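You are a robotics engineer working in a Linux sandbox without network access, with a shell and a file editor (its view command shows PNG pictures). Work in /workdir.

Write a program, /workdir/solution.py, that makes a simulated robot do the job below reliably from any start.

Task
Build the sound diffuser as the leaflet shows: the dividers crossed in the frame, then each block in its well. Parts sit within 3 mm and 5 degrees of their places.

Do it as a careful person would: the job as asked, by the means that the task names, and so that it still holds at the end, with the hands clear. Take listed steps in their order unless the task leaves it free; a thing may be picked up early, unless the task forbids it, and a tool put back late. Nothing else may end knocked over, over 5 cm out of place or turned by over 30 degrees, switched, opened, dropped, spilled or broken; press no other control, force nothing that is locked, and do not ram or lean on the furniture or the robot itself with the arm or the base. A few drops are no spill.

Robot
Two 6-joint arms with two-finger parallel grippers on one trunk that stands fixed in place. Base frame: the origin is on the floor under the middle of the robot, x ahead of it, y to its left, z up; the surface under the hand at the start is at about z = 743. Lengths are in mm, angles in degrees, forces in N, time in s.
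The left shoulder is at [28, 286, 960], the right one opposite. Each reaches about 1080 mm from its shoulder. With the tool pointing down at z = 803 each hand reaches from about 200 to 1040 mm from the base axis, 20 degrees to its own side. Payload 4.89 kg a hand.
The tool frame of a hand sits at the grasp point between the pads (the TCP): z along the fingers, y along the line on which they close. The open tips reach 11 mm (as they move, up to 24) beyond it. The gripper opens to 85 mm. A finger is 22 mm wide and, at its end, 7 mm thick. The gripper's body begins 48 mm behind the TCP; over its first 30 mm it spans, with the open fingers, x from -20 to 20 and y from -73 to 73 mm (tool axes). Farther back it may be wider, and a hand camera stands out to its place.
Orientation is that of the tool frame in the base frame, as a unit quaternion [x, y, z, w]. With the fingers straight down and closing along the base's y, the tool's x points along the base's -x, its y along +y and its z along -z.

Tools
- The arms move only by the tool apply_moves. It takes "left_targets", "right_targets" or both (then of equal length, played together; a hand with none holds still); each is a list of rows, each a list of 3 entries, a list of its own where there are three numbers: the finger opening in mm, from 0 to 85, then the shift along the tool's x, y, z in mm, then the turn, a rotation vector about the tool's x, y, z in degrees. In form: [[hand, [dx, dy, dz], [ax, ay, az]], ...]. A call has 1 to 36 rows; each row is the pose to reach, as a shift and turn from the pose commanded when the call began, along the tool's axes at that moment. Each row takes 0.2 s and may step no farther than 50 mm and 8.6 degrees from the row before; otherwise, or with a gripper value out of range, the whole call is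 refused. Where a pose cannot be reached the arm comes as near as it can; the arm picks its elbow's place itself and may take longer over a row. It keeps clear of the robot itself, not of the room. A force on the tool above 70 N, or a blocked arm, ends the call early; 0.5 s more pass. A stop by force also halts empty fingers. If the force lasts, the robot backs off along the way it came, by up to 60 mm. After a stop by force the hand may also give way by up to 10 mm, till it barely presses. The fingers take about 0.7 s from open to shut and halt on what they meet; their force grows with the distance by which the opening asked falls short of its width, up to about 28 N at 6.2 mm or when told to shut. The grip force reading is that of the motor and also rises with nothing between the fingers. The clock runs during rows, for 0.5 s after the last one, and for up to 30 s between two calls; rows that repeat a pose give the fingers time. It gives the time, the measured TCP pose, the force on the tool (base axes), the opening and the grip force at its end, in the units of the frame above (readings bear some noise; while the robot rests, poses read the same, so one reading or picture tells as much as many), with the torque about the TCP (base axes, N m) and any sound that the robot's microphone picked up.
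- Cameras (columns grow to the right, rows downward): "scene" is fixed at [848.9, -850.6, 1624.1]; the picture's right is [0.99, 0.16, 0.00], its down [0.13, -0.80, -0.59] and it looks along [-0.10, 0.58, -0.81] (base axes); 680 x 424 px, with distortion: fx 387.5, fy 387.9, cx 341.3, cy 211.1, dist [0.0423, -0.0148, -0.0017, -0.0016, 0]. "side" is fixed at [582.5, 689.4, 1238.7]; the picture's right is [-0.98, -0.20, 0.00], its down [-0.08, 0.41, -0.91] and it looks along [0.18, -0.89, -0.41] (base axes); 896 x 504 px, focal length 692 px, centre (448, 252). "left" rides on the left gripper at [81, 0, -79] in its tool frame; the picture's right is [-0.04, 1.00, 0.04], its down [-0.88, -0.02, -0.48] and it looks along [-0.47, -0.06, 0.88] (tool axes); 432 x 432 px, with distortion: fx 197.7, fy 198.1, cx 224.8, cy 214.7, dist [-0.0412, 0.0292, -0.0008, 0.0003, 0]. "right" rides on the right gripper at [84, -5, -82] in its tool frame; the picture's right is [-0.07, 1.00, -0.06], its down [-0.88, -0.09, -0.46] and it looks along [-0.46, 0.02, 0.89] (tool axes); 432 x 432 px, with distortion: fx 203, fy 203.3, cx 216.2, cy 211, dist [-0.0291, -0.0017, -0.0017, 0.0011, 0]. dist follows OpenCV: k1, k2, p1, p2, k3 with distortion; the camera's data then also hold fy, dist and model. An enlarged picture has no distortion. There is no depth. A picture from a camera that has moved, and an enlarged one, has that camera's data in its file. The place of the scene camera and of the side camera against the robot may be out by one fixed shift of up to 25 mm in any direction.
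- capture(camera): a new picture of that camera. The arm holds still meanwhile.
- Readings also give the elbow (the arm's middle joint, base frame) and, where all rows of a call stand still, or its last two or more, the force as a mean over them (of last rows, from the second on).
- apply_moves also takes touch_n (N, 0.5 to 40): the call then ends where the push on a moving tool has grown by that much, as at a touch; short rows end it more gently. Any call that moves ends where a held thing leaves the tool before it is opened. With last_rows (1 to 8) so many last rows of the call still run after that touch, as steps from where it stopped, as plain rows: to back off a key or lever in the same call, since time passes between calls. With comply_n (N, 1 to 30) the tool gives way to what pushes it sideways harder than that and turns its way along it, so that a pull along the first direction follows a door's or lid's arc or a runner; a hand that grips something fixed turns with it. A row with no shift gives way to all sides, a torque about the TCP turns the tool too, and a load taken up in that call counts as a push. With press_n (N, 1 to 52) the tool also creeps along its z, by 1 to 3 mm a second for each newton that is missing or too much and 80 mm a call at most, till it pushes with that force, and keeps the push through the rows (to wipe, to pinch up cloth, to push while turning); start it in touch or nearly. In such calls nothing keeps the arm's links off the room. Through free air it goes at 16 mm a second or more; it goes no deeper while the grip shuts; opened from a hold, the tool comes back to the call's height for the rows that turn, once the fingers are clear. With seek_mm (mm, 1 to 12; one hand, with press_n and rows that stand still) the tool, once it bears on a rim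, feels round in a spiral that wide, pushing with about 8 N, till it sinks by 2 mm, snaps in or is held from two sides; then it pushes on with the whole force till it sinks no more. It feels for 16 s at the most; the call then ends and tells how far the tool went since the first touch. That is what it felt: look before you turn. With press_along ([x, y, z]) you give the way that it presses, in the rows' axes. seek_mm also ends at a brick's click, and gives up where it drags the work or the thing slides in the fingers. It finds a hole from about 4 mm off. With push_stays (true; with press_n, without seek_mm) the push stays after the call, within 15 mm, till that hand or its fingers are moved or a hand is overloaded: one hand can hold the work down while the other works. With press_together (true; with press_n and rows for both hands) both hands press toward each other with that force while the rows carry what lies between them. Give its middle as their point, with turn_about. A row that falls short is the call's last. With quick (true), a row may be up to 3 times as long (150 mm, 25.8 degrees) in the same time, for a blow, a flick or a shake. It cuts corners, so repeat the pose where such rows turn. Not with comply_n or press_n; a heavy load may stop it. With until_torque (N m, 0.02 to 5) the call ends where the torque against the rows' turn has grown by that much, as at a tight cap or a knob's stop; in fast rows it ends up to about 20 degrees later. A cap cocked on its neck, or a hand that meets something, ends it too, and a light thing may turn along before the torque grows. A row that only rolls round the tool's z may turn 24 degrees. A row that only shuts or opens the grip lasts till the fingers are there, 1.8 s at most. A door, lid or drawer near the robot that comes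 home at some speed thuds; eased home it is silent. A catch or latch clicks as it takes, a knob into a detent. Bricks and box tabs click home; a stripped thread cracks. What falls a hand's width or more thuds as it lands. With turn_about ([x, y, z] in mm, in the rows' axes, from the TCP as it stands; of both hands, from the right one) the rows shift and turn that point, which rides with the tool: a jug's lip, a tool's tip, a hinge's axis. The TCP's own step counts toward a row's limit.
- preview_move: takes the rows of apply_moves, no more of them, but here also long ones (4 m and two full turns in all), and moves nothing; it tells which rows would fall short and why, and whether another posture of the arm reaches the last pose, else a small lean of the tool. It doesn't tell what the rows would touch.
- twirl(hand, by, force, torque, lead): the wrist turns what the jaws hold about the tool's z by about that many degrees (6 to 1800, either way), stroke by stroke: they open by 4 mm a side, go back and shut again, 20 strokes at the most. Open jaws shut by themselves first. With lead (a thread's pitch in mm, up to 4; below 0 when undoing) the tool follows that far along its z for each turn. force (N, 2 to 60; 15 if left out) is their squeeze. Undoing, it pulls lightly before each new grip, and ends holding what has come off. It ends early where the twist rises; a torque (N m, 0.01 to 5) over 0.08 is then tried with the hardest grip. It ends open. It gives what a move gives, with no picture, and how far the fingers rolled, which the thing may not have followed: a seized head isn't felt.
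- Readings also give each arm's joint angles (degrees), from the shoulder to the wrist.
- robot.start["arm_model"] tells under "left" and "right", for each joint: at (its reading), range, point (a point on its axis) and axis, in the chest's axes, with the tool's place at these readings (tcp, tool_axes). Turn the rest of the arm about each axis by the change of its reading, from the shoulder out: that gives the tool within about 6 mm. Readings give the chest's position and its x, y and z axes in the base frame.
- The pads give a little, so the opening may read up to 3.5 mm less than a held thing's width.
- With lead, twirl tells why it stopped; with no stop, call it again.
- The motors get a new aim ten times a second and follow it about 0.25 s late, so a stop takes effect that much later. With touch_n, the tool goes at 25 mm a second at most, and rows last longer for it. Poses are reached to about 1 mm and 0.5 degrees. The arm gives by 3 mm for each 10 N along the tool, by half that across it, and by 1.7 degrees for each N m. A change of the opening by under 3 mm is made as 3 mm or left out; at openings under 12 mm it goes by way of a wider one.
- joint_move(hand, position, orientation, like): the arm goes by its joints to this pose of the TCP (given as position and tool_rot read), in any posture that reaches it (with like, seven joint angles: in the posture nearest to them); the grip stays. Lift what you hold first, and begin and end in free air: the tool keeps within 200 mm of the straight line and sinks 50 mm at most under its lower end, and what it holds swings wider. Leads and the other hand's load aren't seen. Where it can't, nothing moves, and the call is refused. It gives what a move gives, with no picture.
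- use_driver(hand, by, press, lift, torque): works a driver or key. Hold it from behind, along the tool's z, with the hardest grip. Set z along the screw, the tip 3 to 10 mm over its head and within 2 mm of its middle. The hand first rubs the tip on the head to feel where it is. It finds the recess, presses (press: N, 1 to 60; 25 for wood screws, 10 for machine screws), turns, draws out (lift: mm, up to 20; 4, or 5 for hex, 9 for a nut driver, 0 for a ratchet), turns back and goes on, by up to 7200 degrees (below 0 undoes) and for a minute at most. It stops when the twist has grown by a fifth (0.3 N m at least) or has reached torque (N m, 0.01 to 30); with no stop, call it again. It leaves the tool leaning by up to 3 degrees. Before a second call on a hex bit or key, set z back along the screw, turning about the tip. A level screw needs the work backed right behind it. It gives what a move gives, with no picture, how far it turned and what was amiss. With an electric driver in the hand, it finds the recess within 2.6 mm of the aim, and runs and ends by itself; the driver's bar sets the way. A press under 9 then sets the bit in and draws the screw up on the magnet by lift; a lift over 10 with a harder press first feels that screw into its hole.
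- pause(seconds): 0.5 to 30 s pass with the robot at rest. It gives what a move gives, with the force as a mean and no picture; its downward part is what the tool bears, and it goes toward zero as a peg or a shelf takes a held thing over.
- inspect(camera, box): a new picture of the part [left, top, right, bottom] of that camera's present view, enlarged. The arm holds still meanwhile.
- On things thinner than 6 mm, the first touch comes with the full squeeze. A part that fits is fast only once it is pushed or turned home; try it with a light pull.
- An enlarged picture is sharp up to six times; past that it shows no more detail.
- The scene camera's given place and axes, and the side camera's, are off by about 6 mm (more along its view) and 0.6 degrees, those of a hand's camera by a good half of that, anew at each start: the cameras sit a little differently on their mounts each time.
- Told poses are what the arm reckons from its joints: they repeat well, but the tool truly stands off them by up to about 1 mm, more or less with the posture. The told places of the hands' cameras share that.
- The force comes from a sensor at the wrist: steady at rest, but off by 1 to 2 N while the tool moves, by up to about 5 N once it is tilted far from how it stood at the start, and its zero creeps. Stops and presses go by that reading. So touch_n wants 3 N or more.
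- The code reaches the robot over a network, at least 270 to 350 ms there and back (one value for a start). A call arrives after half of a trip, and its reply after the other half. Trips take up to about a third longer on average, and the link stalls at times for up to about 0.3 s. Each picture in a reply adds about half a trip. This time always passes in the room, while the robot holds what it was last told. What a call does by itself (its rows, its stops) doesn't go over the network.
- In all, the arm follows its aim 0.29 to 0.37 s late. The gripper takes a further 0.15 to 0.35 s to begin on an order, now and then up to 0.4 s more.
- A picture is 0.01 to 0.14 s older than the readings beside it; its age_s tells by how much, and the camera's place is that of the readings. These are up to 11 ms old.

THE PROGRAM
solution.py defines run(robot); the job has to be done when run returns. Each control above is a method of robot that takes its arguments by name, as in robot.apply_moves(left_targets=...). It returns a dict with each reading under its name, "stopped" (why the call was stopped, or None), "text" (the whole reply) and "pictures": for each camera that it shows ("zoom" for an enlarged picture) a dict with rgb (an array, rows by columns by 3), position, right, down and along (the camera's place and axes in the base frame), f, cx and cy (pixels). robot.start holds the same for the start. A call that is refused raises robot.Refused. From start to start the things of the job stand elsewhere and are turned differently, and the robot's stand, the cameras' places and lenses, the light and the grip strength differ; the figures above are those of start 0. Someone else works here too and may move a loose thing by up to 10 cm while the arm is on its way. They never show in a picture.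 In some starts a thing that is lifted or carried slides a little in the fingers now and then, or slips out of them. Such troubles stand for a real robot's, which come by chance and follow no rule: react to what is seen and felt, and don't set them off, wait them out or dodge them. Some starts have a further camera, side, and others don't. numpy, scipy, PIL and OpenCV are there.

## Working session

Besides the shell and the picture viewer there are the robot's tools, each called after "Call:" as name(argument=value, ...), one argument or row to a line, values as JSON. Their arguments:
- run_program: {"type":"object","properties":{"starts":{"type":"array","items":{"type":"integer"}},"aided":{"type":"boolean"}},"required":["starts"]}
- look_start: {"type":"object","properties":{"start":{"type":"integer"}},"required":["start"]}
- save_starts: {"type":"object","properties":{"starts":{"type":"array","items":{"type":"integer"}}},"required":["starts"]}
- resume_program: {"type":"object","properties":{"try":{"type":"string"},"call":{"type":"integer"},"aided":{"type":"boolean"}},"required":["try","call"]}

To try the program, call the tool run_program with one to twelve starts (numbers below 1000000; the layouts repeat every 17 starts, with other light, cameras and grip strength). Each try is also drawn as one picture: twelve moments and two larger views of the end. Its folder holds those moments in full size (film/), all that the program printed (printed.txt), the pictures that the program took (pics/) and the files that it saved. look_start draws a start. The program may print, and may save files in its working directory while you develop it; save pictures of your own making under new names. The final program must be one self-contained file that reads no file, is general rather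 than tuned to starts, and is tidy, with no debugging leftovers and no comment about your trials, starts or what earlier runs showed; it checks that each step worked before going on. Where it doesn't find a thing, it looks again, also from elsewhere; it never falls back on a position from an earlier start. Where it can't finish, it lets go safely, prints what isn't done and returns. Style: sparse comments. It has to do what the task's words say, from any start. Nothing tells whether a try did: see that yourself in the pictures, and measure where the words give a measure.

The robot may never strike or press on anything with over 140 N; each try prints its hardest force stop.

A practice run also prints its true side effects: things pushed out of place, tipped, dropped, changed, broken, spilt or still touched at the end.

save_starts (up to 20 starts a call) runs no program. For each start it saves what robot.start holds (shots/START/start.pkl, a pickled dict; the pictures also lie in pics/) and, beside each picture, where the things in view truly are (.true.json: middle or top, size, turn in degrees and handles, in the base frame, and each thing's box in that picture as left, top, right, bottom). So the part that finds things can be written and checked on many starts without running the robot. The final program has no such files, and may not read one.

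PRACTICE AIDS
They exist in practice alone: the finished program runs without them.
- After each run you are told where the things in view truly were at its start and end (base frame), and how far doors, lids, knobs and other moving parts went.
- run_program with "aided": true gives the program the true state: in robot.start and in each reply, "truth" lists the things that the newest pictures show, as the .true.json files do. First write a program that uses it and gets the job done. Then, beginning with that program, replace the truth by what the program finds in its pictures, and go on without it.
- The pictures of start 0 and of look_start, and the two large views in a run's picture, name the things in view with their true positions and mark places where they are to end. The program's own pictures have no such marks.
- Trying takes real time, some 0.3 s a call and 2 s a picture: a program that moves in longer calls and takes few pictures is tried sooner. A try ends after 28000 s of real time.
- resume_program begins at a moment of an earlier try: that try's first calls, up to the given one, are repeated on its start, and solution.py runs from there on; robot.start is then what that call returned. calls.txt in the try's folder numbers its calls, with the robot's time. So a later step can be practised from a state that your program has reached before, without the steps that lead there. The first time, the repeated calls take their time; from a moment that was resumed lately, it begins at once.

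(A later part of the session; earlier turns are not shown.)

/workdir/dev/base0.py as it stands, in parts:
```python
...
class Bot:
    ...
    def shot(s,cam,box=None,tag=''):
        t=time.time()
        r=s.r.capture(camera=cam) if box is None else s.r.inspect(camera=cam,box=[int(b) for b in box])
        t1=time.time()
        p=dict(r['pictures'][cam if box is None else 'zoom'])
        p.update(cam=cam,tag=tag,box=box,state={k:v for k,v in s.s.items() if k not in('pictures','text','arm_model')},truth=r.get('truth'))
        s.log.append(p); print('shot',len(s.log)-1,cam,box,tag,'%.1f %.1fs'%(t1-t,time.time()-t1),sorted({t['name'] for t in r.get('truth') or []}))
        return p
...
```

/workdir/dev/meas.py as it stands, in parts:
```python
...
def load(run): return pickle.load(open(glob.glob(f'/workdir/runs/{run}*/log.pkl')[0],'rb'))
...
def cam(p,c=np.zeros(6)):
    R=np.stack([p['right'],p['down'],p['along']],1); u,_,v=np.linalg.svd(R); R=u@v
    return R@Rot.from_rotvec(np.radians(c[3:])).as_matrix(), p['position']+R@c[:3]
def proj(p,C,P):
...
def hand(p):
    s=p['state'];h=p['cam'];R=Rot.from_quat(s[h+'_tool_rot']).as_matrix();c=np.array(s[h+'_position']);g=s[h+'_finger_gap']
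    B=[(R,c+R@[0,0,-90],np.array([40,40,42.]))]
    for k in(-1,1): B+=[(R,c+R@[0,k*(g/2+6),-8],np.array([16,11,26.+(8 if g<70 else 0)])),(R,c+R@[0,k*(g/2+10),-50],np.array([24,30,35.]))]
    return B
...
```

View /workdir/v/a.png

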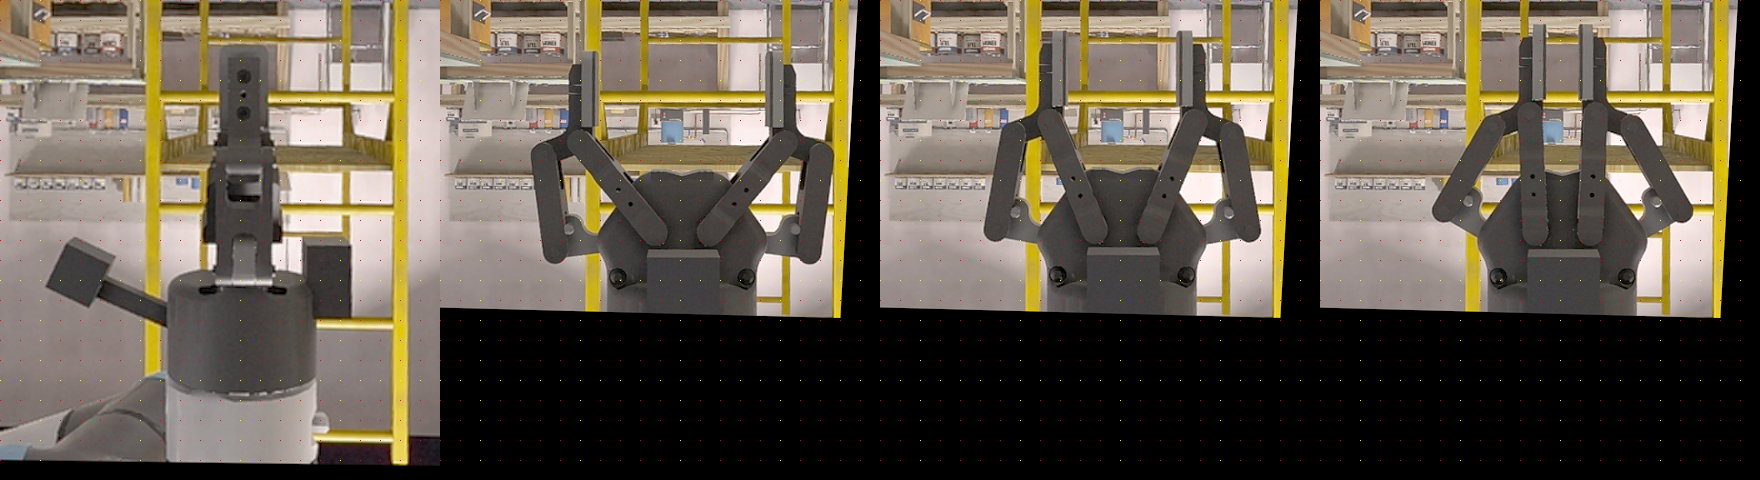

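```bash
cd /workdir; mkdir -p src; cat > src/10_geo.py <<'E'
"""Builds the sound diffuser: lower dividers, upper dividers, then the blocks as the leaflet's plan shows.

Lengths are in mm, angles in degrees, poses are 4x4 matrices in the base frame.
"""
from functools import cached_property, lru_cache
from itertools import product

import cv2
import numpy as np
from scipy.ndimage import gaussian_filter1d
from scipy.optimize import least_squares, linear_sum_assignment
from scipy.spatial.transform import Rotation

# Proportions of the kit; its scale is measured.
PITCH, WALL, FLOOR, INNER, OUTER, SLOT, GROOVE = 49.0, 30.0, 8.0, 95.5, 107.5, 5.8, 5.0
SIZES = {"lower": (199.4, 5.0, 30.0), "upper": (199.4, 5.0, 30.0),
         "short": (42.6, 42.6, 50.0), "medium": (42.6, 42.6, 75.0), "tall": (42.6, 42.6, 100.0)}
DIVIDERS, BLOCKS = ("lower", "upper"), ("short", "medium", "tall")
CHAMFER, RACK_BASE = 1.5, 6.0
TABLE_GUESS = 743.0
X, Y, Z = np.eye(3)
norm = np.linalg.norm


class Trouble(Exception):
    """A step did not work out."""


# ---------------------------------------------------------------- geometry

def unit(v):
    return v / norm(v, axis=-1, keepdims=True)


def pose(p=(0, 0, 0), axes=None):
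    T = np.eye(4)
    T[:3, 3] = p
    if axes is not None:
        T[:3, :3] = axes
    return T


def twist(x):
    return pose(x[:3], cv2.Rodrigues(np.radians(np.asarray(x[3:], float)))[0])


def untwist(T):
    return np.r_[T[:3, 3], Rotation.from_matrix(T[:3, :3]).as_rotvec(degrees=True)]


def turn(axis, angle):
    return twist(np.r_[0, 0, 0, axis * angle])


def inv(T):
    return pose(-T[:3, :3].T @ T[:3, 3], T[:3, :3].T)


def carry(T, points):
    return points @ T[:3, :3].T + T[:3, 3]


def heading(v):
    return np.degrees(np.arctan2(v[1], v[0]))


def between(A, B, u):
    return A @ twist(u * untwist(inv(A) @ B))


def span(reach, step):
    n = int(round(reach / step))
    return np.arange(-n, n + 1) * step


DOWN = turn(Y, 180)
CORNERS = np.array(list(product((-1, 1), repeat=3)), float)


def box(centre, half, axes=np.eye(3)):
    """A box is five rows: its three axes, its centre and its half sizes."""
    return np.vstack([np.transpose(axes), centre, half])[None]


def slab(xs, ys, zs):
    ends = np.array([xs, ys, zs], float)
    return box(ends.mean(1), abs(ends[:, 1] - ends[:, 0]) / 2)


def bar(a, b, side, half_side, half_across):
    along = unit(b - a)
    axes = np.c_[along, side, np.cross(along, side)]
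    return box((a + b) / 2, [norm(b - a) / 2, half_side, half_across], axes)


def join(boxes):
    return np.concatenate([np.zeros((0, 5, 3)), *boxes])


def put(T, boxes, grow=0.0):
    out = boxes.copy()
    out[:, :4] = boxes[:, :4] @ T[:3, :3].T
    out[:, 3] += T[:3, 3]
    out[:, 4] += grow
    return out


def corners(boxes):
    return ((CORNERS * boxes[:, 4:5]) @ boxes[:, :3] + boxes[:, 3:4]).reshape(-1, 3)


def clearance(A, B, enough=40.0):
    """Least separation of two sets of boxes; below zero where they overlap."""
    if not len(A) or not len(B):
        return enough
    d = A[:, None, 3] - B[None, :, 3]
    outside = np.maximum(abs(np.einsum("abk,bjk->abj", d, B[:, :3])) - B[:, 4], 0)
    i, j = np.nonzero(norm(outside, axis=2) - norm(A[:, 4], axis=1)[:, None] < enough)
    if not len(i):
        return enough
    a, b = A[i], B[j]
    crossed = np.cross(a[:, :3, None], b[:, None, :3]).reshape(-1, 9, 3)
    axes = unit(np.concatenate([a[:, :3], b[:, :3], crossed + 1e-9], 1))
    gap = abs(axes @ d[i, j][..., None])
    for c in (a, b):
        gap -= abs(axes @ c[:, :3].transpose(0, 2, 1)) @ c[:, 4, :, None]
    return min(enough, gap.max(1).min())


def hidden(eye, points, boxes):
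    """Which points lie behind one of the boxes."""
    if not len(boxes) or not len(points):
        return np.zeros(len(points), bool)
    axes = boxes[:, :3].transpose(0, 2, 1)
    start = (eye - boxes[:, 3:4]) @ axes
    rate = 1 / ((points - eye) @ axes + 1e-12)
    mid, half = -start * rate, abs(boxes[:, 4:5] * rate)
    near, far = (mid - half).max(2), (mid + half).min(2)
    return ((near < far) & (near < 1) & (far > 0)).any(0)


# ---------------------------------------------------------------- shapes

class Shape:
    """Points along a thing's edges, and the boxes that fill it."""

    def __init__(self, edges, boxes, scale, copies=1, spacing=3.5):
        points, tangents = [], []
        for a, b in np.array(edges, float):
            n = max(3, int(norm(b - a) / spacing))
            points.append(a + np.arange(1, n + 1)[:, None] / (n + 1) * (b - a))
            tangents.append(np.tile(unit(b - a), (n, 1)))
        turns = [turn(Z, 360 * k / copies) for k in range(copies)]
        self.points = np.vstack([carry(T, np.vstack(points)) for T in turns]) * scale
        self.tangents = np.vstack([carry(T, np.vstack(tangents)) for T in turns])
        self.boxes = join(put(T, join(boxes)) for T in turns)
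        self.boxes[:, 3:] *= scale


def lands(half):
    """The stretches between the three slots."""
    cuts = [-half] + [k * PITCH + s * SLOT / 2 for k in (-1, 0, 1) for s in (-1, 1)] + [half]
    return list(zip(cuts[::2], cuts[1::2]))


@lru_cache(None)
def frame_shape(scale):
    """Its origin is the middle of the rim; x points to the red tab."""
    back = INNER + GROOVE
    edges = [((OUTER, -OUTER, 0), (OUTER, OUTER, 0))]
    boxes = [slab((back, OUTER), (-OUTER, OUTER), (-WALL - FLOOR, 0))]
    for a, b in lands(INNER):
        edges += [((INNER, a, z), (INNER, b, z)) for z in (0, -WALL)]
        boxes.append(slab((INNER, back + 1), (a, b), (-WALL, 0)))
        for y in (a, b):
            if abs(y) < INNER:
                edges += [((INNER, y, 0), (back, y, 0)), ((INNER, y, 0), (INNER, y, -WALL / 2))]
    edges += [((back, k * PITCH - SLOT / 2, 0), (back, k * PITCH + SLOT / 2, 0)) for k in (-1, 0, 1)]
    return Shape(edges, boxes, scale, 4, 4.0)


@lru_cache(None)
def part_shape(kind, scale):
    x, y, z = np.array(SIZES[kind]) / 2
    if kind in BLOCKS:
        c = CHAMFER
        edges = [((x, y, c - z), (x, y, z - c))]
        for s in (-1, 1):
            edges += [((x, -y, s * (z - c)), (x, y, s * (z - c))), ((x - c, c - y, s * z), (x - c, y - c, s * z))]
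        shape = Shape(edges, [box((0, 0, 0), (x, y, z - c)), box((0, 0, 0), (x - c, y - c, z))], scale, 4)
        shape.boxes = shape.boxes[:2]
        return shape
    top = z if kind == "lower" else -z
    edges = [((-x, y, -top), (x, y, -top)), ((x, -y, z), (x, y, z)), ((x, -y, -z), (x, y, -z))]
    boxes = [slab((0, x), (-y, y), (0, -top))]
    for a, b in lands(x):
        edges.append(((a, y, top), (b, y, top)))
        edges += [((c, y, top), (c, y, -top if abs(c) == x else 0)) for c in (a, b)]
        if b < x:
            edges.append(((b, -y, top), (b, y, top)))
        if a > 0:
            boxes.append(slab((a, b), (-y, y), (-z, z)))
    return Shape(edges, boxes, scale, 2)


E
cat > src/20_arm.py <<'E'
# ---------------------------------------------------------------- arms

def tip_reach(opening):
    """How far the finger tips stand beyond the TCP."""
    return np.sqrt(57.15 ** 2 - (opening / 2 - 6) ** 2) - 33


@lru_cache(None)
def gripper_boxes(opening):
    face, tip = opening / 2, tip_reach(opening)
    boxes = [slab((-20, 20), (-38, 38), (-96, -47)), slab((-38, 38), (-38, 38), (-200, -96)),
             slab((-57, -30), (-19, 19), (-122, -80))]
    for s in (-1, 1):
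        knuckle = np.array([0, s * (face + 25), tip - 47])
        crank = np.array([0, s * (58 + opening / 9), -68 - opening * 0.3])
        boxes += [slab((-11, 11), (s * face, s * (face + 7.5)), (tip - 38, tip)),
                  slab((-10, 10), (s * (face + 5), s * (face + 13.5)), (tip - 44, tip - 6)),
                  slab((-20, 20), (s * min(face, 15), s * (face + 22)), (-70, tip - 41)),
                  bar(knuckle, crank, X, 15, 8)]
    return join(boxes)


class Arm:
    """One arm: its kinematics, its camera, its moves and what it holds."""

    def __init__(self, robot, name, readings):
        self.robot, self.name, self.readings = robot, name, readings
        model = robot.start["arm_model"][name]
        point, axis = np.array(model["point"]), np.array(model["axis"])
        flat = point - np.outer(point @ axis[1], axis[1])
        self.base = point[0] + robot.start["chest position"]
        self.offset = (point[5] - point[0]) @ axis[1]
        self.upper, self.fore = norm(flat[3] - flat[1]), norm(flat[4] - flat[3])
        self.neck, self.tool = (abs((model["tcp"] - point[5]) @ axis[k]) for k in (5, 6))
        self.side = np.sign(self.base[1])
        self.read(robot.start)
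        self.mounts = [inv(self.T) @ camera_pose(robot.start["pictures"][name])]
        self.mount, self.mount_error = self.mounts[0], np.eye(4)
        self.opening, self.part, self.hold = 85, None, None

    def read(self, reply):
        self.readings.update(reply)
        self.T = pose(self.reading("position"), Rotation.from_quat(self.reading("tool_rot")).as_matrix())

    def reading(self, what):
        return np.array(self.readings[f"{self.name}_{what}"], float)

    @property
    def gap(self):
        return float(self.reading("finger_gap"))

    @property
    def camera(self):
        return self.mount @ self.mount_error

    def outward(self, p):
        """The level direction in which the arm stretches to reach p."""
        d = p[:2] - self.base[:2]
        a = np.arctan2(d[1], d[0]) - np.arcsin(np.clip(self.offset / norm(d), -1, 1))
        return np.array([np.cos(a), np.sin(a), 0])

    def joints(self, T, spare=2.0):
        """Elbow-up joint angles (radians) for a tool pose, or None if it is out of reach."""
        z = T[:3, 2]
        wrist = T[:3, 3] - self.tool * z
        out = self.outward(wrist)
        across = np.array([-out[1], out[0], 0])
        if abs(z @ across) > 0.93:
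            return None
        neck = unit(np.array([-z[2] * across[1], z[2] * across[0], z @ out]))
        d = wrist - self.neck * neck - self.base
        length = norm(d)
        if d @ out < 200 or length > self.upper + self.fore - spare:
            return None
        elbow = np.arccos((length ** 2 - self.upper ** 2 - self.fore ** 2) / (2 * self.upper * self.fore))
        lean = np.arctan2(d @ out, d[2]) - np.arcsin(self.fore * np.sin(elbow) / length)
        pitch = np.arctan2(-neck[2], neck @ out)
        roll = np.arctan2(-T[:3, 1] @ neck, -T[:3, 0] @ neck)
        if abs(roll) > np.radians(171) or abs(pitch) > np.radians(100):
            return None
        return np.array([np.arctan2(out[1], out[0]), lean, elbow, pitch, np.arcsin(z @ across), roll])

    def chain(self, q):
        out, across = np.array([np.cos(q[0]), np.sin(q[0]), 0]), np.array([-np.sin(q[0]), np.cos(q[0]), 0])
        elbow = self.base + self.upper * (np.sin(q[1]) * out + np.cos(q[1]) * Z)
        end = elbow + self.fore * (np.sin(q[1] + q[2]) * out + np.cos(q[1] + q[2]) * Z)
        neck = np.cos(q[3]) * out - np.sin(q[3]) * Z
        z = np.sin(q[4]) * across - np.cos(q[4]) * (np.sin(q[3]) * out + np.cos(q[3]) * Z)
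        y = np.cross(neck, z)
        axes = np.c_[-np.cos(q[5]) * neck - np.sin(q[5]) * y, np.cos(q[5]) * y - np.sin(q[5]) * neck, z]
        T = pose(end + self.offset * across + self.neck * neck + self.tool * z, axes)
        return T, elbow, end, across, neck

    def hand_boxes(self, T, opening):
        eye = self.camera
        housing = box(eye[:3, 3] - 14 * eye[:3, 2], (24, 17, 17), eye[:3, :3])
        fingers = gripper_boxes(int(round(np.clip(opening, 0, 85))))
        return put(T, join([fingers, housing, slab((35, 75), (-12, 12), (-128, -98))]))

    def link_boxes(self, q):
        T, elbow, end, across, neck = self.chain(q)
        z = T[:3, 2]
        wrist, bend = T[:3, 3] - self.tool * z, end + self.offset * across
        return join([bar(wrist + 45 * z, wrist - 58 * z, neck, 41, 41), bar(wrist, bend - 58 * neck, across, 41, 41),
                     bar(bend, end - 0.45 * self.offset * across, neck, 41, 41), bar(elbow, end, across, 48, 48)])

    def boxes(self, T, opening, spare=0.0):
        q = self.joints(T, spare)
        return None if q is None else join([self.hand_boxes(T, opening), self.link_boxes(q)])

    def play(self, poses, opening=None, **options):
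        """Runs the poses as rows; tells why they were stopped, if they were."""
        if opening is not None:
            self.opening = float(opening)
        origin, poses = self.T, list(poses)
        while poses:
            rows = []
            while poses and len(rows) < 36:
                x = untwist(inv(origin) @ poses[0])
                if rows and norm(x[3:]) > 170:
                    break
                rows.append([self.opening, x[:3].tolist(), x[3:].tolist()])
                last = poses.pop(0)
            try:
                reply = self.robot.apply_moves(**{f"{self.name}_targets": rows}, **options)
            except self.robot.Refused as refusal:
                raise Trouble(f"a move was refused: {refusal}") from refusal
            self.read(reply)
            if reply["stopped"]:
                return reply["stopped"]
            origin = last
        return None

    def follow(self, path, step=44.0, settle=0, **options):
        """Moves through the poses, easing in and out."""
        path = [self.T, *path]
        hops = [untwist(inv(a) @ b) for a, b in zip(path, path[1:])]
        marks = np.cumsum([0] + [max(norm(x[:3]) / step, norm(x[3:]) / min(8.0, step / 2), 1e-6) for x in hops])
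        for n in range(1, 1000):
            speeds = np.minimum(1, np.minimum(np.arange(1, n + 1) / 2, np.arange(n, 0, -1) / 3))
            if speeds.sum() >= marks[-1]:
                break
        at = np.interp(np.cumsum(speeds) / speeds.sum() * marks[-1], marks, np.arange(len(path)))
        poses = [between(path[int(u)], path[int(u) + 1], u % 1) for u in at[:-1]]
        return self.play(poses + [path[-1]] * (1 + settle), **options)

    def shift(self, by, step=30.0, **options):
        return self.follow([pose(by) @ self.T], step, **options)

    def grip(self, opening):
        self.play([self.T] * 3, opening)

    def rest(self, seconds=0.5):
        self.read(self.robot.pause(seconds=seconds))

    def look(self, points=None, margin=12):
        """A picture from the hand's camera, enlarged to the points if some are given."""
        lens = self.robot.start["pictures"][self.name]
        full = np.array(lens["rgb"].shape[1::-1])
        low, size = np.zeros(2), full.min()
        if points is not None:
            q = carry(inv(self.T @ self.camera), points)
            uv = np.clip(q[:, :2] / np.maximum(q[:, 2:], 1) * lens["f"] + (lens["cx"], lens["cy"]), 0, full)
            size = np.clip(np.ptp(uv, axis=0).max() + 2 * margin, size / 6, size)
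            low = np.clip((uv.min(0) + uv.max(0) - size) / 2, 0, full - size)
        left, top, size = int(low[0]), int(low[1]), int(size)
        picture = self.robot.inspect(camera=self.name, box=[left, top, left + size, top + size])["pictures"]["zoom"]
        self.T = camera_pose(picture) @ inv(self.mount)
        return View(picture, self.mount_error, put(self.T, gripper_boxes(int(np.clip(self.gap, 0, 85)))))


E
cat > src/30_see.py <<'E'
# ---------------------------------------------------------------- pictures

def camera_pose(picture):
    u, _, v = np.linalg.svd(np.c_[picture["right"], picture["down"], picture["along"]])
    return pose(picture["position"], u @ v)


def sample(image, uv, mode=cv2.INTER_LINEAR):
    flat = np.clip(uv, -9, 9999).reshape(-1, 2).astype(np.float32)
    rows = np.resize(flat, (len(flat) // 512 + 1, 512, 2))
    values = cv2.remap(image, rows, None, mode, borderMode=cv2.BORDER_REPLICATE)
    return values.reshape(-1, *image.shape[2:])[:len(flat)].reshape(uv.shape[:-1] + image.shape[2:])


class View:
    """A picture with its camera and the fingers that stand in it."""

    def __init__(self, picture, error=np.eye(4), fingers=join([])):
        self.rgb = np.asarray(picture["rgb"], np.float32)
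        self.f, self.centre = picture["f"], np.array([picture["cx"], picture["cy"]]) - 0.5
        self.told = camera_pose(picture)
        self.T = self.told @ error
        self.fingers = put(np.eye(4), fingers, 1.5)

    @property
    def eye(self):
        return self.T[:3, 3]

    def project(self, points):
        q = (points - self.eye) @ self.T[:3, :3]
        return np.where(q[..., 2:] > 1, q[..., :2] / np.maximum(q[..., 2:], 1) * self.f + self.centre, -1e4)

    def rays(self, uv):
        d = (np.asarray(uv) - self.centre) / self.f
        return unit(np.concatenate([d, np.ones_like(d[..., :1])], -1) @ self.T[:3, :3].T)

    def within(self, uv, border=3):
        rows, columns = self.rgb.shape[:2]
        u, v = uv[..., 0], uv[..., 1]
        return (u > border) & (v > border) & (u < columns - 1 - border) & (v < rows - 1 - border)

    def density(self, points):
        """Pixels a millimetre at the points."""
        return self.f / np.maximum((points - self.eye) @ self.T[:3, 2], 1)

    def visible(self, shape, T, others):
        points = carry(T, shape.points)
        k = np.nonzero(self.within(self.project(points)))[0]
        k = k[~hidden(self.eye, points[k], put(T, shape.boxes, -0.03))]
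        return k[~hidden(self.eye, points[k], join([self.fingers, others]))]

    def cover(self, boxes):
        """The pixels that the boxes take up."""
        mask = np.zeros(self.rgb.shape[:2], np.uint8)
        for q in carry(inv(self.T), corners(boxes)).reshape(-1, 8, 3):
            if (q[:, 2] > 5).sum() >= 4:
                uv = np.clip(q[:, :2] / np.maximum(q[:, 2:], 5) * self.f + self.centre, -2e4, 2e4)
                cv2.fillConvexPoly(mask, cv2.convexHull(np.int32(uv.round())), 1)
        return mask > 0

    @cached_property
    def grain(self):
        """Edge directions as doubled angles, their strength levelled off."""
        smooth = cv2.GaussianBlur(np.log(self.rgb + 25), (0, 0), 0.9)
        gy, gx = np.gradient(smooth, axis=(0, 1))
        xx, yy, xy = (gx * gx).sum(2), (gy * gy).sum(2), (gx * gy).sum(2)
        return np.dstack([xx - yy, 2 * xy]) / (xx + yy + 0.04 ** 2)[..., None]


def edge_scores(shape, poses, views, others, slack, most=160):
    """How well each of some like poses lays the shape's edges on the pictures' edges."""
    total, count = np.zeros(len(poses)), 0
    middle = poses[len(poses) // 2]
    axes = poses[:, :3, :3].transpose(0, 2, 1)
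    for view in views:
        k = view.visible(shape, middle, others)
        if len(k) < 8:
            continue
        weight, k = len(k), k[::len(k) // most + 1]
        points = shape.points[k] @ axes + poses[:, None, :3, 3]
        uv = view.project(points)
        t = unit(view.project(points + 0.1 * shape.tangents[k] @ axes) - uv + 1e-9)
        blur = min(slack * view.density(middle[:3, 3]), 12)
        grain = sample(cv2.GaussianBlur(view.grain, (0, 0), blur) if blur > 0.7 else view.grain, uv)
        score = grain[..., 0] * (t[..., 1] ** 2 - t[..., 0] ** 2) - 2 * grain[..., 1] * t[..., 0] * t[..., 1]
        total += weight * (score * view.within(uv)).mean(1)
        count += weight
    return total / max(count, 1)


def variants(T, shifts, turns=((0,), (0,), (0,))):
    """Poses on a grid of shifts and turns along T's own axes."""
    spins = np.array([twist(np.r_[0, 0, 0, w]) for w in product(*turns)])
    moves = np.array(list(product(*shifts)), float)
    grid = np.repeat(spins, len(moves), 0)
    grid[:, :3, 3] = np.tile(moves, (len(spins), 1))
    return T @ grid


def find_edges(view, points, tangents, reach):
    """For each edge point the nearby edge of the picture: its place, its normal, and if there is one."""
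    uv = view.project(points)
    t = unit(view.project(points + 0.1 * tangents) - uv + 1e-9)
    normal = t[:, ::-1] * (-1, 1)
    reach = np.clip(reach * view.density(points), 1.8, 30)[:, None]
    steps = span(reach.max() + 3, 0.5)
    line = uv[:, None] + steps[:, None] * normal[:, None]
    strip = np.mean([sample(view.rgb, line + k * t[:, None], cv2.INTER_CUBIC) for k in (-1.5, -0.5, 0.5, 1.5)], 0)
    slope = 2 * norm(gaussian_filter1d(strip, 1.4, axis=1, order=1), axis=2)
    strength = (slope / (1.0 + 0.012 * strip.mean(2)))[:, 1:-1]
    peak = (slope[:, 1:-1] > slope[:, :-2]) & (slope[:, 1:-1] >= slope[:, 2:]) & (strength > 1)
    merit = peak * (abs(steps[1:-1]) < reach) * np.minimum(strength, 6) * np.exp(-1.4 * (steps[1:-1] / reach) ** 2)
    best, each = merit.argmax(1) + 1, np.arange(len(uv))
    a, b, c = slope[each, best - 1], slope[each, best], slope[each, best + 1]
    offset = steps[best] + 0.25 * np.clip((a - c) / np.minimum(a - 2 * b + c, -1e-6), -1, 1)
    return uv + offset[:, None] * normal, normal, merit.max(1) > 0


def fit_edges(shape, T, views, others, freedom, reaches=(2.0, 1.2, 0.7, 0.5)):
    """Refines a pose. freedom: its spread along and about its own axes. Also gives the share of edges found."""
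    start, stiffness = T, 1 / np.square(np.array(freedom, float))
    seen = [(view, view.visible(shape, T, others)) for view in views]
    seen = [(view, k) for view, k in seen if len(k) >= 6]
    if not seen:
        return T, 0.0
    for reach in reaches:
        found = [find_edges(v, carry(T, shape.points[k]), shape.tangents[k] @ T[:3, :3].T, reach) for v, k in seen]
        for _ in range(4):
            H, g, hits = np.diag(stiffness), stiffness * untwist(inv(start) @ T), []
            for (view, k), (uv, normal, ok) in zip(seen, found):
                points = carry(T, shape.points[k])
                now, density = view.project(points), view.density(points)
                miss = ((now - uv) * normal).sum(1)
                pull = np.c_[normal, -(normal * (now - view.centre)).sum(1) / view.f] * density[:, None]
                pull = pull @ view.T[:3, :3].T @ T[:3, :3]
                J = np.c_[pull, np.radians(np.cross(shape.points[k], pull))]
                weight = ok / (1 + (miss / np.maximum(0.4, reach * density / 3.5)) ** 2) ** 2
                H, g = H + J.T @ (J * weight[:, None]), g + J.T @ (weight * miss)
                hits.append(ok & (abs(miss) < np.maximum(0.8, 0.3 * density)))
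            T = T @ twist(-np.linalg.solve(H, g))
    return T, float(np.concatenate(hits).mean())


def plane_grid(T, xs, ys):
    u, v = np.meshgrid(xs, ys)
    return carry(T, np.dstack([u, v, np.zeros_like(u)]))


def spot_frame(view):
    """A rough pose of the frame from its green floor, or None."""
    xs, ys = np.arange(350, 1150, 2.0), np.arange(-700, 700, 2.0)
    uv = view.project(plane_grid(pose(Z * (TABLE_GUESS + FLOOR)), xs, ys))
    r, g, b = np.moveaxis(np.log(sample(view.rgb, uv) + 8) - np.log(np.median(view.rgb, (0, 1)) + 8), -1, 0)
    green = np.uint8((g - r > 0.2) & (g - b > 0.04) & view.within(uv))
    green = cv2.morphologyEx(green, cv2.MORPH_OPEN, np.ones((7, 7), np.uint8))
    outlines = cv2.findContours(green, cv2.RETR_EXTERNAL, cv2.CHAIN_APPROX_SIMPLE)[0]
    for outline in sorted(outlines, key=cv2.contourArea, reverse=True):
        (u, v), sides, angle = cv2.minAreaRect(outline)
        if 60 < min(sides) and max(sides) < 120 and cv2.contourArea(outline) > 0.6 * sides[0] * sides[1]:
            centre = np.array([xs[0] + 2 * u, ys[0] + 2 * v, TABLE_GUESS + FLOOR])
            ray = (view.eye - centre) / (view.eye - centre)[2]
            return pose(centre + (ray + Z) * WALL / 2) @ turn(Z, (angle + 45) % 90 - 45)
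    return None


def fit_frame(view, T, scale, reach):
    """The frame's pose as this one picture has it, and the share of its edges that were found."""
    shape, nothing = frame_shape(scale), join([])
    ray = T[:3, 3] - view.eye
    sizes = span(reach / 170, 0.025)
    turns = ((0,), (0,), span(reach / 4, 2) if reach > 15 else (0,))
    poses = np.concatenate([variants(pose(k * ray) @ T, (span(reach, 3), span(reach, 3), (0,)), turns) for k in sizes])
    order = np.argsort(-edge_scores(shape, poses, [view], nothing, 1.2))
    fits = [fit_edges(shape, poses[k], [view], nothing, (9, 9, 9, 0.5, 0.5, 3), (3, 2, 1.2, 0.7, 0.5))
            for k in order[:4]]
    return fit_edges(shape, max(fits, key=lambda fit: fit[1])[0], [view], nothing, (9, 9, 9, 2, 2, 2), (1, 0.6, 0.5))


def adjust(sightings, arms):
    """Solves for the frame, the kit's scale and the cameras' mounts from sightings (arm, view, pose, scale)."""
    model = CORNERS * (OUTER, OUTER, WALL / 4) - Z * WALL / 4
    seen = [view.project(carry(T, model * scale)) for _, view, T, scale in sightings]

    def misses(x):
        points = carry(pose(x[:3]) @ turn(Z, x[3]), model * x[4])
        out = [x[5:17] / np.tile([3, 3, 3, 0.3, 0.3, 0.3], 2) * 0.5, x[17:] / 0.5 * 0.5]
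        for (arm, view, _, _), uv in zip(sightings, seen):
            k = 5 + 6 * arms.index(arm)
            q = carry(inv(view.told @ twist(x[k:k + 6])), points + arm.side * x[17:])
            out.append((q[:, :2] / q[:, 2:] * view.f + view.centre - uv).ravel() * 200 / view.f)
        return np.concatenate(out)

    T, scale = sightings[-1][2:]
    x = least_squares(misses, np.r_[T[:3, 3], heading(T[:, 0]), scale, np.zeros(15)], loss="soft_l1",
                      f_scale=0.5, x_scale="jac").x
    return pose(x[:3]) @ turn(Z, x[3]), round(float(x[4]), 4), [twist(x[5:11]), twist(x[11:17])], x[17:]


E
cat > dev/t_kin.py <<'E'
import pickle,glob
exec(''.join(open(f).read() for f in sorted(glob.glob('/workdir/src/[123]*.py'))))
np.set_printoptions(precision=2,suppress=True,linewidth=160)
class R: start=pickle.load(open('/workdir/shots/1/start.pkl','rb'))
L=pickle.load(open('/workdir/runs/005_start1/log.pkl','rb'))
A={n:Arm(R,n,{}) for n in('left','right')}
a=A['left'];print(a.base,a.offset,a.upper,a.fore,a.neck,a.tool,untwist(a.mount))
for i in(0,3,8,17,20,22):
    p=L[i];a=A[p['cam']];a.read(p['state']);q=a.joints(a.T);print(np.degrees(q),a.reading('joint angles'),untwist(inv(a.T)@a.chain(q)[0]).round(3),untwist(inv(a.T)@camera_pose(p)@inv(a.mount)))
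import time
for i in (1,4,5,8,20):
    t=time.time();v=View(L[i]);T=spot_frame(v)
    if T is None: print(i,None);continue
    F,s=fit_frame(v,T,1.0,21);print(untwist(T),untwist(F),s,time.time()-t)
E
python3 dev/t_kin.py
```

```text
[ 60.  419.9 959.9] -134.02532000000002 424.9794628012951 391.97153725869646 100.00158000000002 242.04506999999998 [ 78.6   -4.4  -84.7  -19.37 -16.33  90.26]
[-17.2   49.91  42.72   0.03   0.11  17.21] [17.2 47.8  0.  47.1 94.9 90.1 17.1] [-10.7   -3.31  -4.    -0.     0.     0.  ] [-0.28 -0.1  -0.38  0.09  0.02  0.03]
[-19.31  39.51  70.6  -14.29   4.82  18.7 ] [ 19.3  38.    0.   73.9 126.1  94.9  18.7] [-12.89  -4.31  -0.6    0.     0.     0.  ] [ 0.34 -0.21 -0.03 -0.02  0.05  0.07]
[-16.51  58.21  43.29   0.11  -0.2  106.51] [ 16.5  56.1   0.   47.7 103.7  89.7 106.5] [  3.33 -11.21  -2.31  -0.     0.     0.  ] [-0.17 -0.22  0.19 -0.06  0.07  0.04]
[  16.66   43.6    72.36    7.32  -23.63 -108.11] [ -16.6   42.1    0.    75.6  110.4   66.3 -108.1] [ 2.31 12.91 -4.15 -0.   -0.   -0.  ] [-0.4   0.14  0.07 -0.01 -0.03 -0.01]
[-18.77  44.17  60.47 -28.92   8.95  16.33] [ 18.8  42.5   0.   64.  135.4  99.1  16.4] [-11.94  -3.93   2.63   0.     0.    -0.  ] [ 0.09 -0.16 -0.16 -0.08 -0.03 -0.07]
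[-14.47  21.93  97.22  25.71  58.66 119.27] [ -14.5   20.5    0.   100.3   95.1   31.3 -119.3] [ -3.77 -15.11  -6.51   0.     0.     0.  ] [-0.23 -0.26  0.61  0.   -0.09  0.12]
[818.79  49.68 781.     0.     0.    -2.49] [824.36  49.42 776.81   0.27   0.03  -2.6 ] 0.9052631578947369 0.8029117584228516
4 None
5 None
[817.01  39.42 781.     0.     0.    -1.85] [823.27  45.77 777.6   -0.09   0.36  -2.6 ] 0.9087078651685393 0.5666406154632568
[831.79  48.83 781.     0.     0.     0.  ] [821.12  48.81 775.27   0.19  -0.03  -2.44] 0.9079497907949791 0.4790823459625244
```

```bash
cd /workdir; python3 - <<'E'
import re
s=open('src/20_arm.py').read()
s=s.replace("d = wrist - self.neck * neck - self.base","d = wrist - self.neck * neck - self.offset * across - self.base")
open('src/20_arm.py','w').write(s)
s=open('src/30_see.py').read()
s=s.replace("np.log(np.median(view.rgb, (0, 1)) + 8)","np.log(view.neutral + 8)")
s=s.replace('''    @cached_property
    def grain(self):''','''    @cached_property
    def neutral(self):
        """The colour that grey has in this picture."""
        pixels = self.rgb[::4, ::4].reshape(-1, 3)
        pixels = pixels[pixels.max(1) >= np.percentile(pixels.max(1), 35)]
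        tint = np.ptp(pixels, axis=1) / (pixels.max(1) + 1)
        return np.median(pixels[tint <= max(0.2, np.percentile(tint, 20))], 0)

    @cached_property
    def grain(self):''')
open('src/30_see.py','w').write(s)
E
python3 dev/t_kin.py | cut -c1-150
cat > src/50_cell.py <<'E'
# ---------------------------------------------------------------- the work cell

class Cell:
    """Both arms, what is known of the table, and free ways through it."""

    def __init__(self, robot):
        self.robot, readings = robot, {}
        self.arms = [Arm(robot, name, readings) for name in ("left", "right")]
        self.frame, self.scale, self.leaflet = None, 1.0, None
        self.parts = []

    @property
    def table(self):
        return TABLE_GUESS if self.frame is None else self.frame[2, 3] - (WALL + FLOOR) * self.scale

    @property
    def ground(self):
        """The frame's axes, down on the table."""
        return self.frame @ pose(-Z * (WALL + FLOOR) * self.scale)

    def other(self, arm):
        return self.arms[1 - self.arms.index(arm)]

    def fixtures(self):
        boxes = [slab((250, 1500), (-1200, 1200), (self.table - 100, self.table))]
        if self.frame is not None:
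            s = self.scale
            wall = slab((INNER * s, OUTER * s), (-OUTER * s, OUTER * s), (-50, 0))
            boxes += [put(self.frame @ turn(Z, a), wall) for a in (0, 90, 180, 270)]
            boxes.append(put(self.frame, slab((-INNER * s, INNER * s), (-INNER * s, INNER * s), (-50, -WALL * s))))
            boxes.append(put(self.frame, slab((OUTER * s, (OUTER + 18) * s), (-45 * s, 45 * s), (-50, -5))))
        if self.leaflet is not None:
            boxes.append(put(self.leaflet, slab((0, 340), (-250, 250), (-150, 0))))
        return join(boxes)

    def obstacles(self, arm, skip=()):
        boxes = [self.fixtures()] + [p.boxes for p in self.parts if p not in skip and p.holder is None]
        if not self.parts:
            boxes.append(slab((250, 1500), (-1200, 1200), (self.table, self.table + 115)))
        other = self.other(arm)
        q = other.joints(other.T, 0.01)
        boxes += [other.hand_boxes(other.T, other.gap)] + ([] if q is None else [other.link_boxes(q)])
        return join(boxes)

    def room(self, arm, T, obstacles, opening=None, spare=2.0):
        """The clearance of the arm and its load at a pose; far below zero if it is out of reach."""
        boxes = arm.boxes(T, arm.gap if opening is None else opening, spare)
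        if boxes is None:
            return -999.0
        if arm.part is not None and opening is None:
            boxes = join([boxes, put(T @ arm.hold, arm.part.block)])
        return clearance(boxes, obstacles)

    def raised(self, arm, T, height):
        """The pose lifted to the height, drawn in as far as the reach needs."""
        for pull in range(0, 200, 5):
            high = pose(Z * max(height - T[2, 3], 0) - pull * arm.outward(T[:3, 3])) @ T
            if arm.joints(high, 0.3) is not None:
                return high
        return None

    def route(self, arm, goal, obstacles):
        """The lowest way to the goal that keeps well clear, as a list of poses."""
        ends = [min(self.room(arm, T, obstacles, spare=0.01), 25) - 1 for T in (arm.T, goal)]
        best, best_lack = None, np.inf
        for height in [0] + [self.table + h for h in (130, 180, 230, 290, 360)]:
            stops = [self.raised(arm, T, height) for T in (arm.T, goal)]
            if any(T is None for T in stops):
                continue
            a, b = (arm.joints(T, 0.3) for T in stops)
            n = int(np.degrees(abs(b - a) @ (1, 0.6, 0.3, 0.3, 0.3, 0.1)) / 1.5) + 2
            path = [between(arm.T, stops[0], u) for u in np.linspace(0.2, 0.8, 4)]
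            path += [arm.chain(q)[0] for q in np.linspace(a, b, n)]
            path += [between(stops[1], goal, u) for u in np.linspace(0.2, 1, 5)]
            lack = -np.inf
            for T in path:
                moved = [norm(untwist(inv(end) @ T) * (1, 1, 1, 2, 2, 2)) for end in (arm.T, goal)]
                wanted = min(25, *(max(e, -5) + 0.15 * max(m - 40, 0) for e, m in zip(ends, moved)))
                lack = max(lack, wanted - self.room(arm, T, obstacles, spare=0.001))
                if lack > best_lack:
                    break
            if lack < best_lack:
                best, best_lack = path, lack
            if lack <= 0:
                break
        return best if best_lack < 8 else None

    def travel(self, arm, goal, opening=None, settle=1):
        path = self.route(arm, goal, self.obstacles(arm))
        if path is None:
            raise Trouble(f"the {arm.name} arm has no free way")
        stopped = arm.follow(path, opening=opening, settle=settle)
        if stopped:
            raise Trouble(f"the {arm.name} arm was stopped on its way: {stopped}")

    def park(self, arm):
        goal = pose(arm.base + (400, arm.side * 60, 90)) @ DOWN
        if norm(arm.T[:3, 3] - goal[:3, 3]) > 20:
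            now = heading(-arm.T[:, 0])
            self.travel(arm, goal @ turn(Z, -np.clip(now, -100, 100)), settle=0)

    def viewpoint(self, arm, target, distances, tilts, yaws, leans=(0,)):
        """The first free pose that has the target in the clear part of the hand's picture."""
        obstacles = self.obstacles(arm)
        for distance, tilt, yaw, lean in sorted(product(distances, tilts, yaws, leans),
                                                key=lambda c: c[0] + 4 * abs(c[1] - tilts[0]) + abs(c[2] - yaws[0])):
            T = turn(Z, heading(arm.outward(target))) @ turn(Y, -tilt) @ turn(X, lean) @ turn(Z, yaw) @ DOWN
            T[:3, 3] = target - carry(T @ arm.camera, distance * unit(np.array([0, -0.2, 1])))
            if self.room(arm, T, obstacles, 85, spare=4) > 20:
                return T
        return None


E
cat > dev/survey.py <<'E'
import pickle,time
np.set_printoptions(precision=2,suppress=True,linewidth=160)
LOG=[]
def run(robot):
    c=Cell(robot)
    insp=robot.inspect; tag=['']
    class W:
        start=robot.start;Refused=robot.Refused;apply_moves=staticmethod(robot.apply_moves);pause=staticmethod(robot.pause)
        @staticmethod
        def inspect(camera,box):
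            r=insp(camera=camera,box=box);p=dict(r['pictures']['zoom']);p['enc']=cv2.imencode('.png',p.pop('rgb'))[1]
            p.update(cam=camera,tag=tag[0],state={k:v for k,v in c.arms[0].readings.items() if k not in('pictures','text','arm_model','truth','scene','left','right','side')},truth=r.get('truth'));LOG.append(p);return r
    for a in c.arms:a.robot=W
    try: go(c,tag)
    finally:
        pickle.dump(LOG,open('log.pkl','wb'))
        pickle.dump(dict(frame=c.frame,scale=c.scale,err=[a.mount_error for a in c.arms],mount=[a.mount for a in c.arms],start={k:v for k,v in robot.start.items() if k not in('scene','left','right','side')}),open('cell.pkl','wb'))
def go(c,tag):
    for arm in c.arms:
        v=arm.look();T=spot_frame(v);print(arm.name,None if T is None else untwist(T))
        if T is not None:c.frame=T
    if c.frame is None: c.frame=pose((820,0,781))
    c.leaflet=c.ground@pose((175,0,0))@turn(Y,-60)
    S=[]
    for arm in sorted(c.arms,key=lambda a:norm(a.base-c.frame[:3,3])):
        c.park(c.other(arm));tag[0]='cal'
        for tilts,yaw in(((0,10,20,30),0),((25,35,45),0),((0,10,20,30,40),-80*arm.side),((0,10,20,30,40),80*arm.side)):
            G=c.viewpoint(arm,c.frame[:3,3],(270,310,350,400),tilts,(yaw,))
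            if G is None: print('no view');continue
            c.travel(arm,G);v=arm.look(carry(c.frame,CORNERS*(130,130,1)))
            t=time.process_time()
            T=spot_frame(v)
            if T is None or len(S)>2:T=c.frame
            T,q=fit_frame(v,T,c.scale,21)
            if q>.6:S.append((arm,v,T,c.scale))
            if len(S)>1:
                c.frame,c.scale,E,off=adjust(S,c.arms)
                for a,e in zip(c.arms,E):a.mount_error=e
            print(arm.name,'%.2f'%q,untwist(c.frame)[[0,1,2,5]],c.scale,untwist(arm.mount_error),'%.1fs'%(time.process_time()-t))
        tag[0]='survey'
        for x,y in((0,270),(-200,150),(-150,400),(100,400)):
            G=c.viewpoint(arm,carry(c.ground,np.array([x,y*arm.side,30])),(380,430),(-10,0,10,20,30),(0,))
            if G is None: print('no view');continue
            c.travel(arm,G);arm.look()
        tag[0]='leaf'
        p=carry(c.ground,np.array([230,-170 if arm.side<0 else 100,80]))
        G=c.viewpoint(arm,p,(330,380,430,500),(25,35),(0,))
        if G is not None: c.travel(arm,G);arm.look();arm.look(p+CORNERS*(50,90,60))
        if arm.side>0:
            tag[0]='rack'
            for x in(-60,60):
                p=carry(c.ground,np.array([x,265,30]))
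                G=c.viewpoint(arm,p,(260,300,350),(0,10,20,30,40),(-90,))
                if G is not None: c.travel(arm,G);arm.look(carry(c.ground,CORNERS*(140,130,10)+(0,265,30)))
    print('table',c.table,off,c.arms[0].readings['t'])
E
cat src/[1235]*.py dev/survey.py > solution.py
```

```text
[ 60.  419.9 959.9] -134.02532000000002 424.9794628012951 391.97153725869646 100.00158000000002 242.04506999999998 [ 78.6   -4.4  -84.7  -19.37 -16.33
[-17.2   47.83  47.09   0.03   0.11  17.21] [17.2 47.8  0.  47.1 94.9 90.1 17.1] [ 0.  0. -0. -0.  0.  0.] [-0.28 -0.1  -0.38  0.09  0.02  0.03]
[-19.31  37.99  73.84 -14.29   4.82  18.7 ] [ 19.3  38.    0.   73.9 126.1  94.9  18.7] [0. 0. 0. 0. 0. 0.] [ 0.34 -0.21 -0.03 -0.02  0.05  0.07]
[-16.51  56.15  47.62   0.11  -0.2  106.51] [ 16.5  56.1   0.   47.7 103.7  89.7 106.5] [ 0.  0.  0. -0.  0.  0.] [-0.17 -0.22  0.19 -0.06  0.07  0.04
[  16.66   42.09   75.57    7.32  -23.63 -108.11] [ -16.6   42.1    0.    75.6  110.4   66.3 -108.1] [ 0.  0.  0. -0. -0. -0.] [-0.4   0.14  0.07 -0.0
[-18.77  42.52  63.96 -28.92   8.95  16.33] [ 18.8  42.5   0.   64.  135.4  99.1  16.4] [ 0.  0. -0.  0.  0. -0.] [ 0.09 -0.16 -0.16 -0.08 -0.03 -0.07
[-14.47  20.51 100.35  25.71  58.66 119.27] [ -14.5   20.5    0.   100.3   95.1   31.3 -119.3] [ 0.  0. -0.  0.  0.  0.] [-0.23 -0.26  0.61  0.   -0.0
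[818.9   50.25 781.     0.     0.    -2.49] [824.36  49.41 776.81   0.27   0.03  -2.6 ] 0.9052631578947369 0.738856315612793
[814.62  49.19 781.     0.     0.    -2.39] [822.88  49.06 776.55   0.22   0.08  -2.54] 0.9195751138088012 0.5330972671508789
[816.42  49.45 781.     0.     0.    -2.6 ] [824.05  48.72 777.64   0.27   0.13  -2.61] 0.8623595505617978 0.5725903511047363
[822.83  39.51 781.     0.     0.    -2.73] [823.27  45.77 777.6   -0.09   0.36  -2.6 ] 0.9087078651685393 0.5921168327331543
[830.57  48.77 781.     0.     0.    -2.08] [821.12  48.81 775.27   0.19  -0.03  -2.44] 0.9079497907949791 0.5135486125946045
```

Call:
run_program(
  starts=[0],
  aided=true,
)

```text
start 0: the program ran to its end; ended at 91 s after 46 calls; force stops 0; side effects: none; picture: runs/006_start0/film.png
truly, at the start (base frame, mm): upper divider middle [841.0, 109.0, 765.0], turned -105.0 degrees; upper divider middle [997.0, 68.0, 765.0], turned 75.0 degrees; upper divider middle [958.0, 78.0, 765.0], turned -105.0 degrees; lower divider middle [919.0, 89.0, 765.0], turned -105.0 degrees; lower divider middle [880.0, 99.0, 765.0], turned 75.0 degrees; lower divider middle [1036.0, 58.0, 765.0], turned -105.0 degrees; short block middle [729.0, -502.0, 769.0], turned 31.0 degrees; short block middle [675.0, -154.0, 769.0], turned 152.0 degrees; short block middle [599.0, -218.0, 769.0], turned 130.0 degrees; short block middle [944.0, -588.0, 769.0], turned 171.0 degrees; medium block middle [639.0, -619.0, 783.0], turned 64.0 degrees; medium block middle [957.0, -349.0, 783.0], turned -20.0 degrees; medium block middle [710.0, -409.0, 783.0], turned -68.0 degrees; medium block middle [826.0, -641.0, 783.0], turned 176.0 degrees; tall block middle [569.0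, -310.0, 796.0], turned -65.0 degrees; tall block middle [666.0, -467.0, 796.0], turned -115.0 degrees
truly, at the end (base frame, mm): upper divider middle [841.0, 109.0, 765.0], turned -105.0 degrees; upper divider middle [997.0, 68.0, 765.0], turned 75.0 degrees; upper divider middle [958.0, 78.0, 765.0], turned -105.0 degrees; lower divider middle [919.0, 89.0, 765.0], turned -105.0 degrees; lower divider middle [880.0, 99.0, 765.0], turned 75.0 degrees; lower divider middle [1036.0, 58.0, 765.0], turned -105.0 degrees; short block middle [729.0, -502.0, 769.0], turned 31.0 degrees; short block middle [675.0, -154.0, 769.0], turned 152.0 degrees; short block middle [599.0, -218.0, 769.0], turned 130.0 degrees; short block middle [944.0, -588.0, 769.0], turned 171.0 degrees; medium block middle [639.0, -619.0, 783.0], turned 64.0 degrees; medium block middle [957.0, -349.0, 783.0], turned -20.0 degrees; medium block middle [710.0, -409.0, 783.0], turned -68.0 degrees; medium block middle [826.0, -641.0, 783.0], turned 176.0 degrees; tall block middle [569.0, -310.0, 796.0], turned -65.0 degrees; tall block middle [666.0, -467.0, 796.0], turned -115.0 degrees
left [ 867.4  -170.18  781.      0.      0.    -14.28]
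right [ 858.4  -177.82  781.      0.      0.    -13.5 ]
right 0.97 [ 858.4  -177.82  781.    -13.5 ] 1.0 [0. 0. 0. 0. 0. 0.] 0.8s
right 0.92 [ 864.04 -172.34  784.89  -14.83] 1.034 [ 0.06  0.61  0.08  0.04  0.03 -0.04] 0.7s
right 0.99 [ 864.   -176.04  784.87  -14.87] 1.0324 [-3.43  0.49  0.11  0.04 -0.01 -0.01] 0.8s
right 0.97 [ 864.25 -176.    784.75  -14.87] 1.0364 [-3.32  0.84 -0.73  0.05 -0.06 -0.03] 0.7s
left 0.95 [ 864.3  -175.86  785.13  -14.87] 1.0525 [-3.72 -2.    4.35  0.01 -0.15 -0.07] 0.8s
left 0.95 [ 864.27 -175.85  785.32  -14.88] 1.0527 [-3.53 -1.94  4.   -0.01 -0.18 -0.08] 0.8s
left 0.98 [ 864.1  -175.55  785.19  -14.85] 1.0525 [-3.21 -2.68  3.75 -0.04 -0.17 -0.11] 0.8s
left 0.98 [ 864.04 -175.55  785.24  -14.83] 1.0527 [-3.41 -2.65  3.63 -0.04 -0.15 -0.11] 0.8s
table 745.2342156589012 [-0.21  0.45  0.23] 90.0
```

```bash
cd /workdir; python3 - <<'E'
s=open('dev/survey.py').read()
s=s.replace("for tilts,yaw in(((0,10,20,30),0),((25,35,45),0),((0,10,20,30,40),-80*arm.side),((0,10,20,30,40),80*arm.side)):","for tilts,yaw,d in(((0,10,20,30),0,270),((25,35,45),0,520),((30,35,45),0,260),((0,10,20,30,40),-80*arm.side,250),((0,10,20,30,40),80*arm.side,250)):")
s=s.replace("(270,310,350,400),tilts","(d,d+40,d+80,d+130),tilts")
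s=s.replace("            print(arm.name,'%.2f'%q,untwist(c.frame)[[0,1,2,5]],c.scale,untwist(arm.mount_error),'%.1fs'%(time.process_time()-t))","            print('%.2f'%q,end=' ')")
s=s.replace("print(arm.name,None if T is None else untwist(T))","print(T is not None,end=' ')")
s=s.replace("print('table',c.table,off,","print('table %.1f'%c.table,c.scale,off,")
open('dev/survey.py','w').write(s)
E
cat src/[1235]*.py dev/survey.py > solution.py
```

```text
(no output)
```

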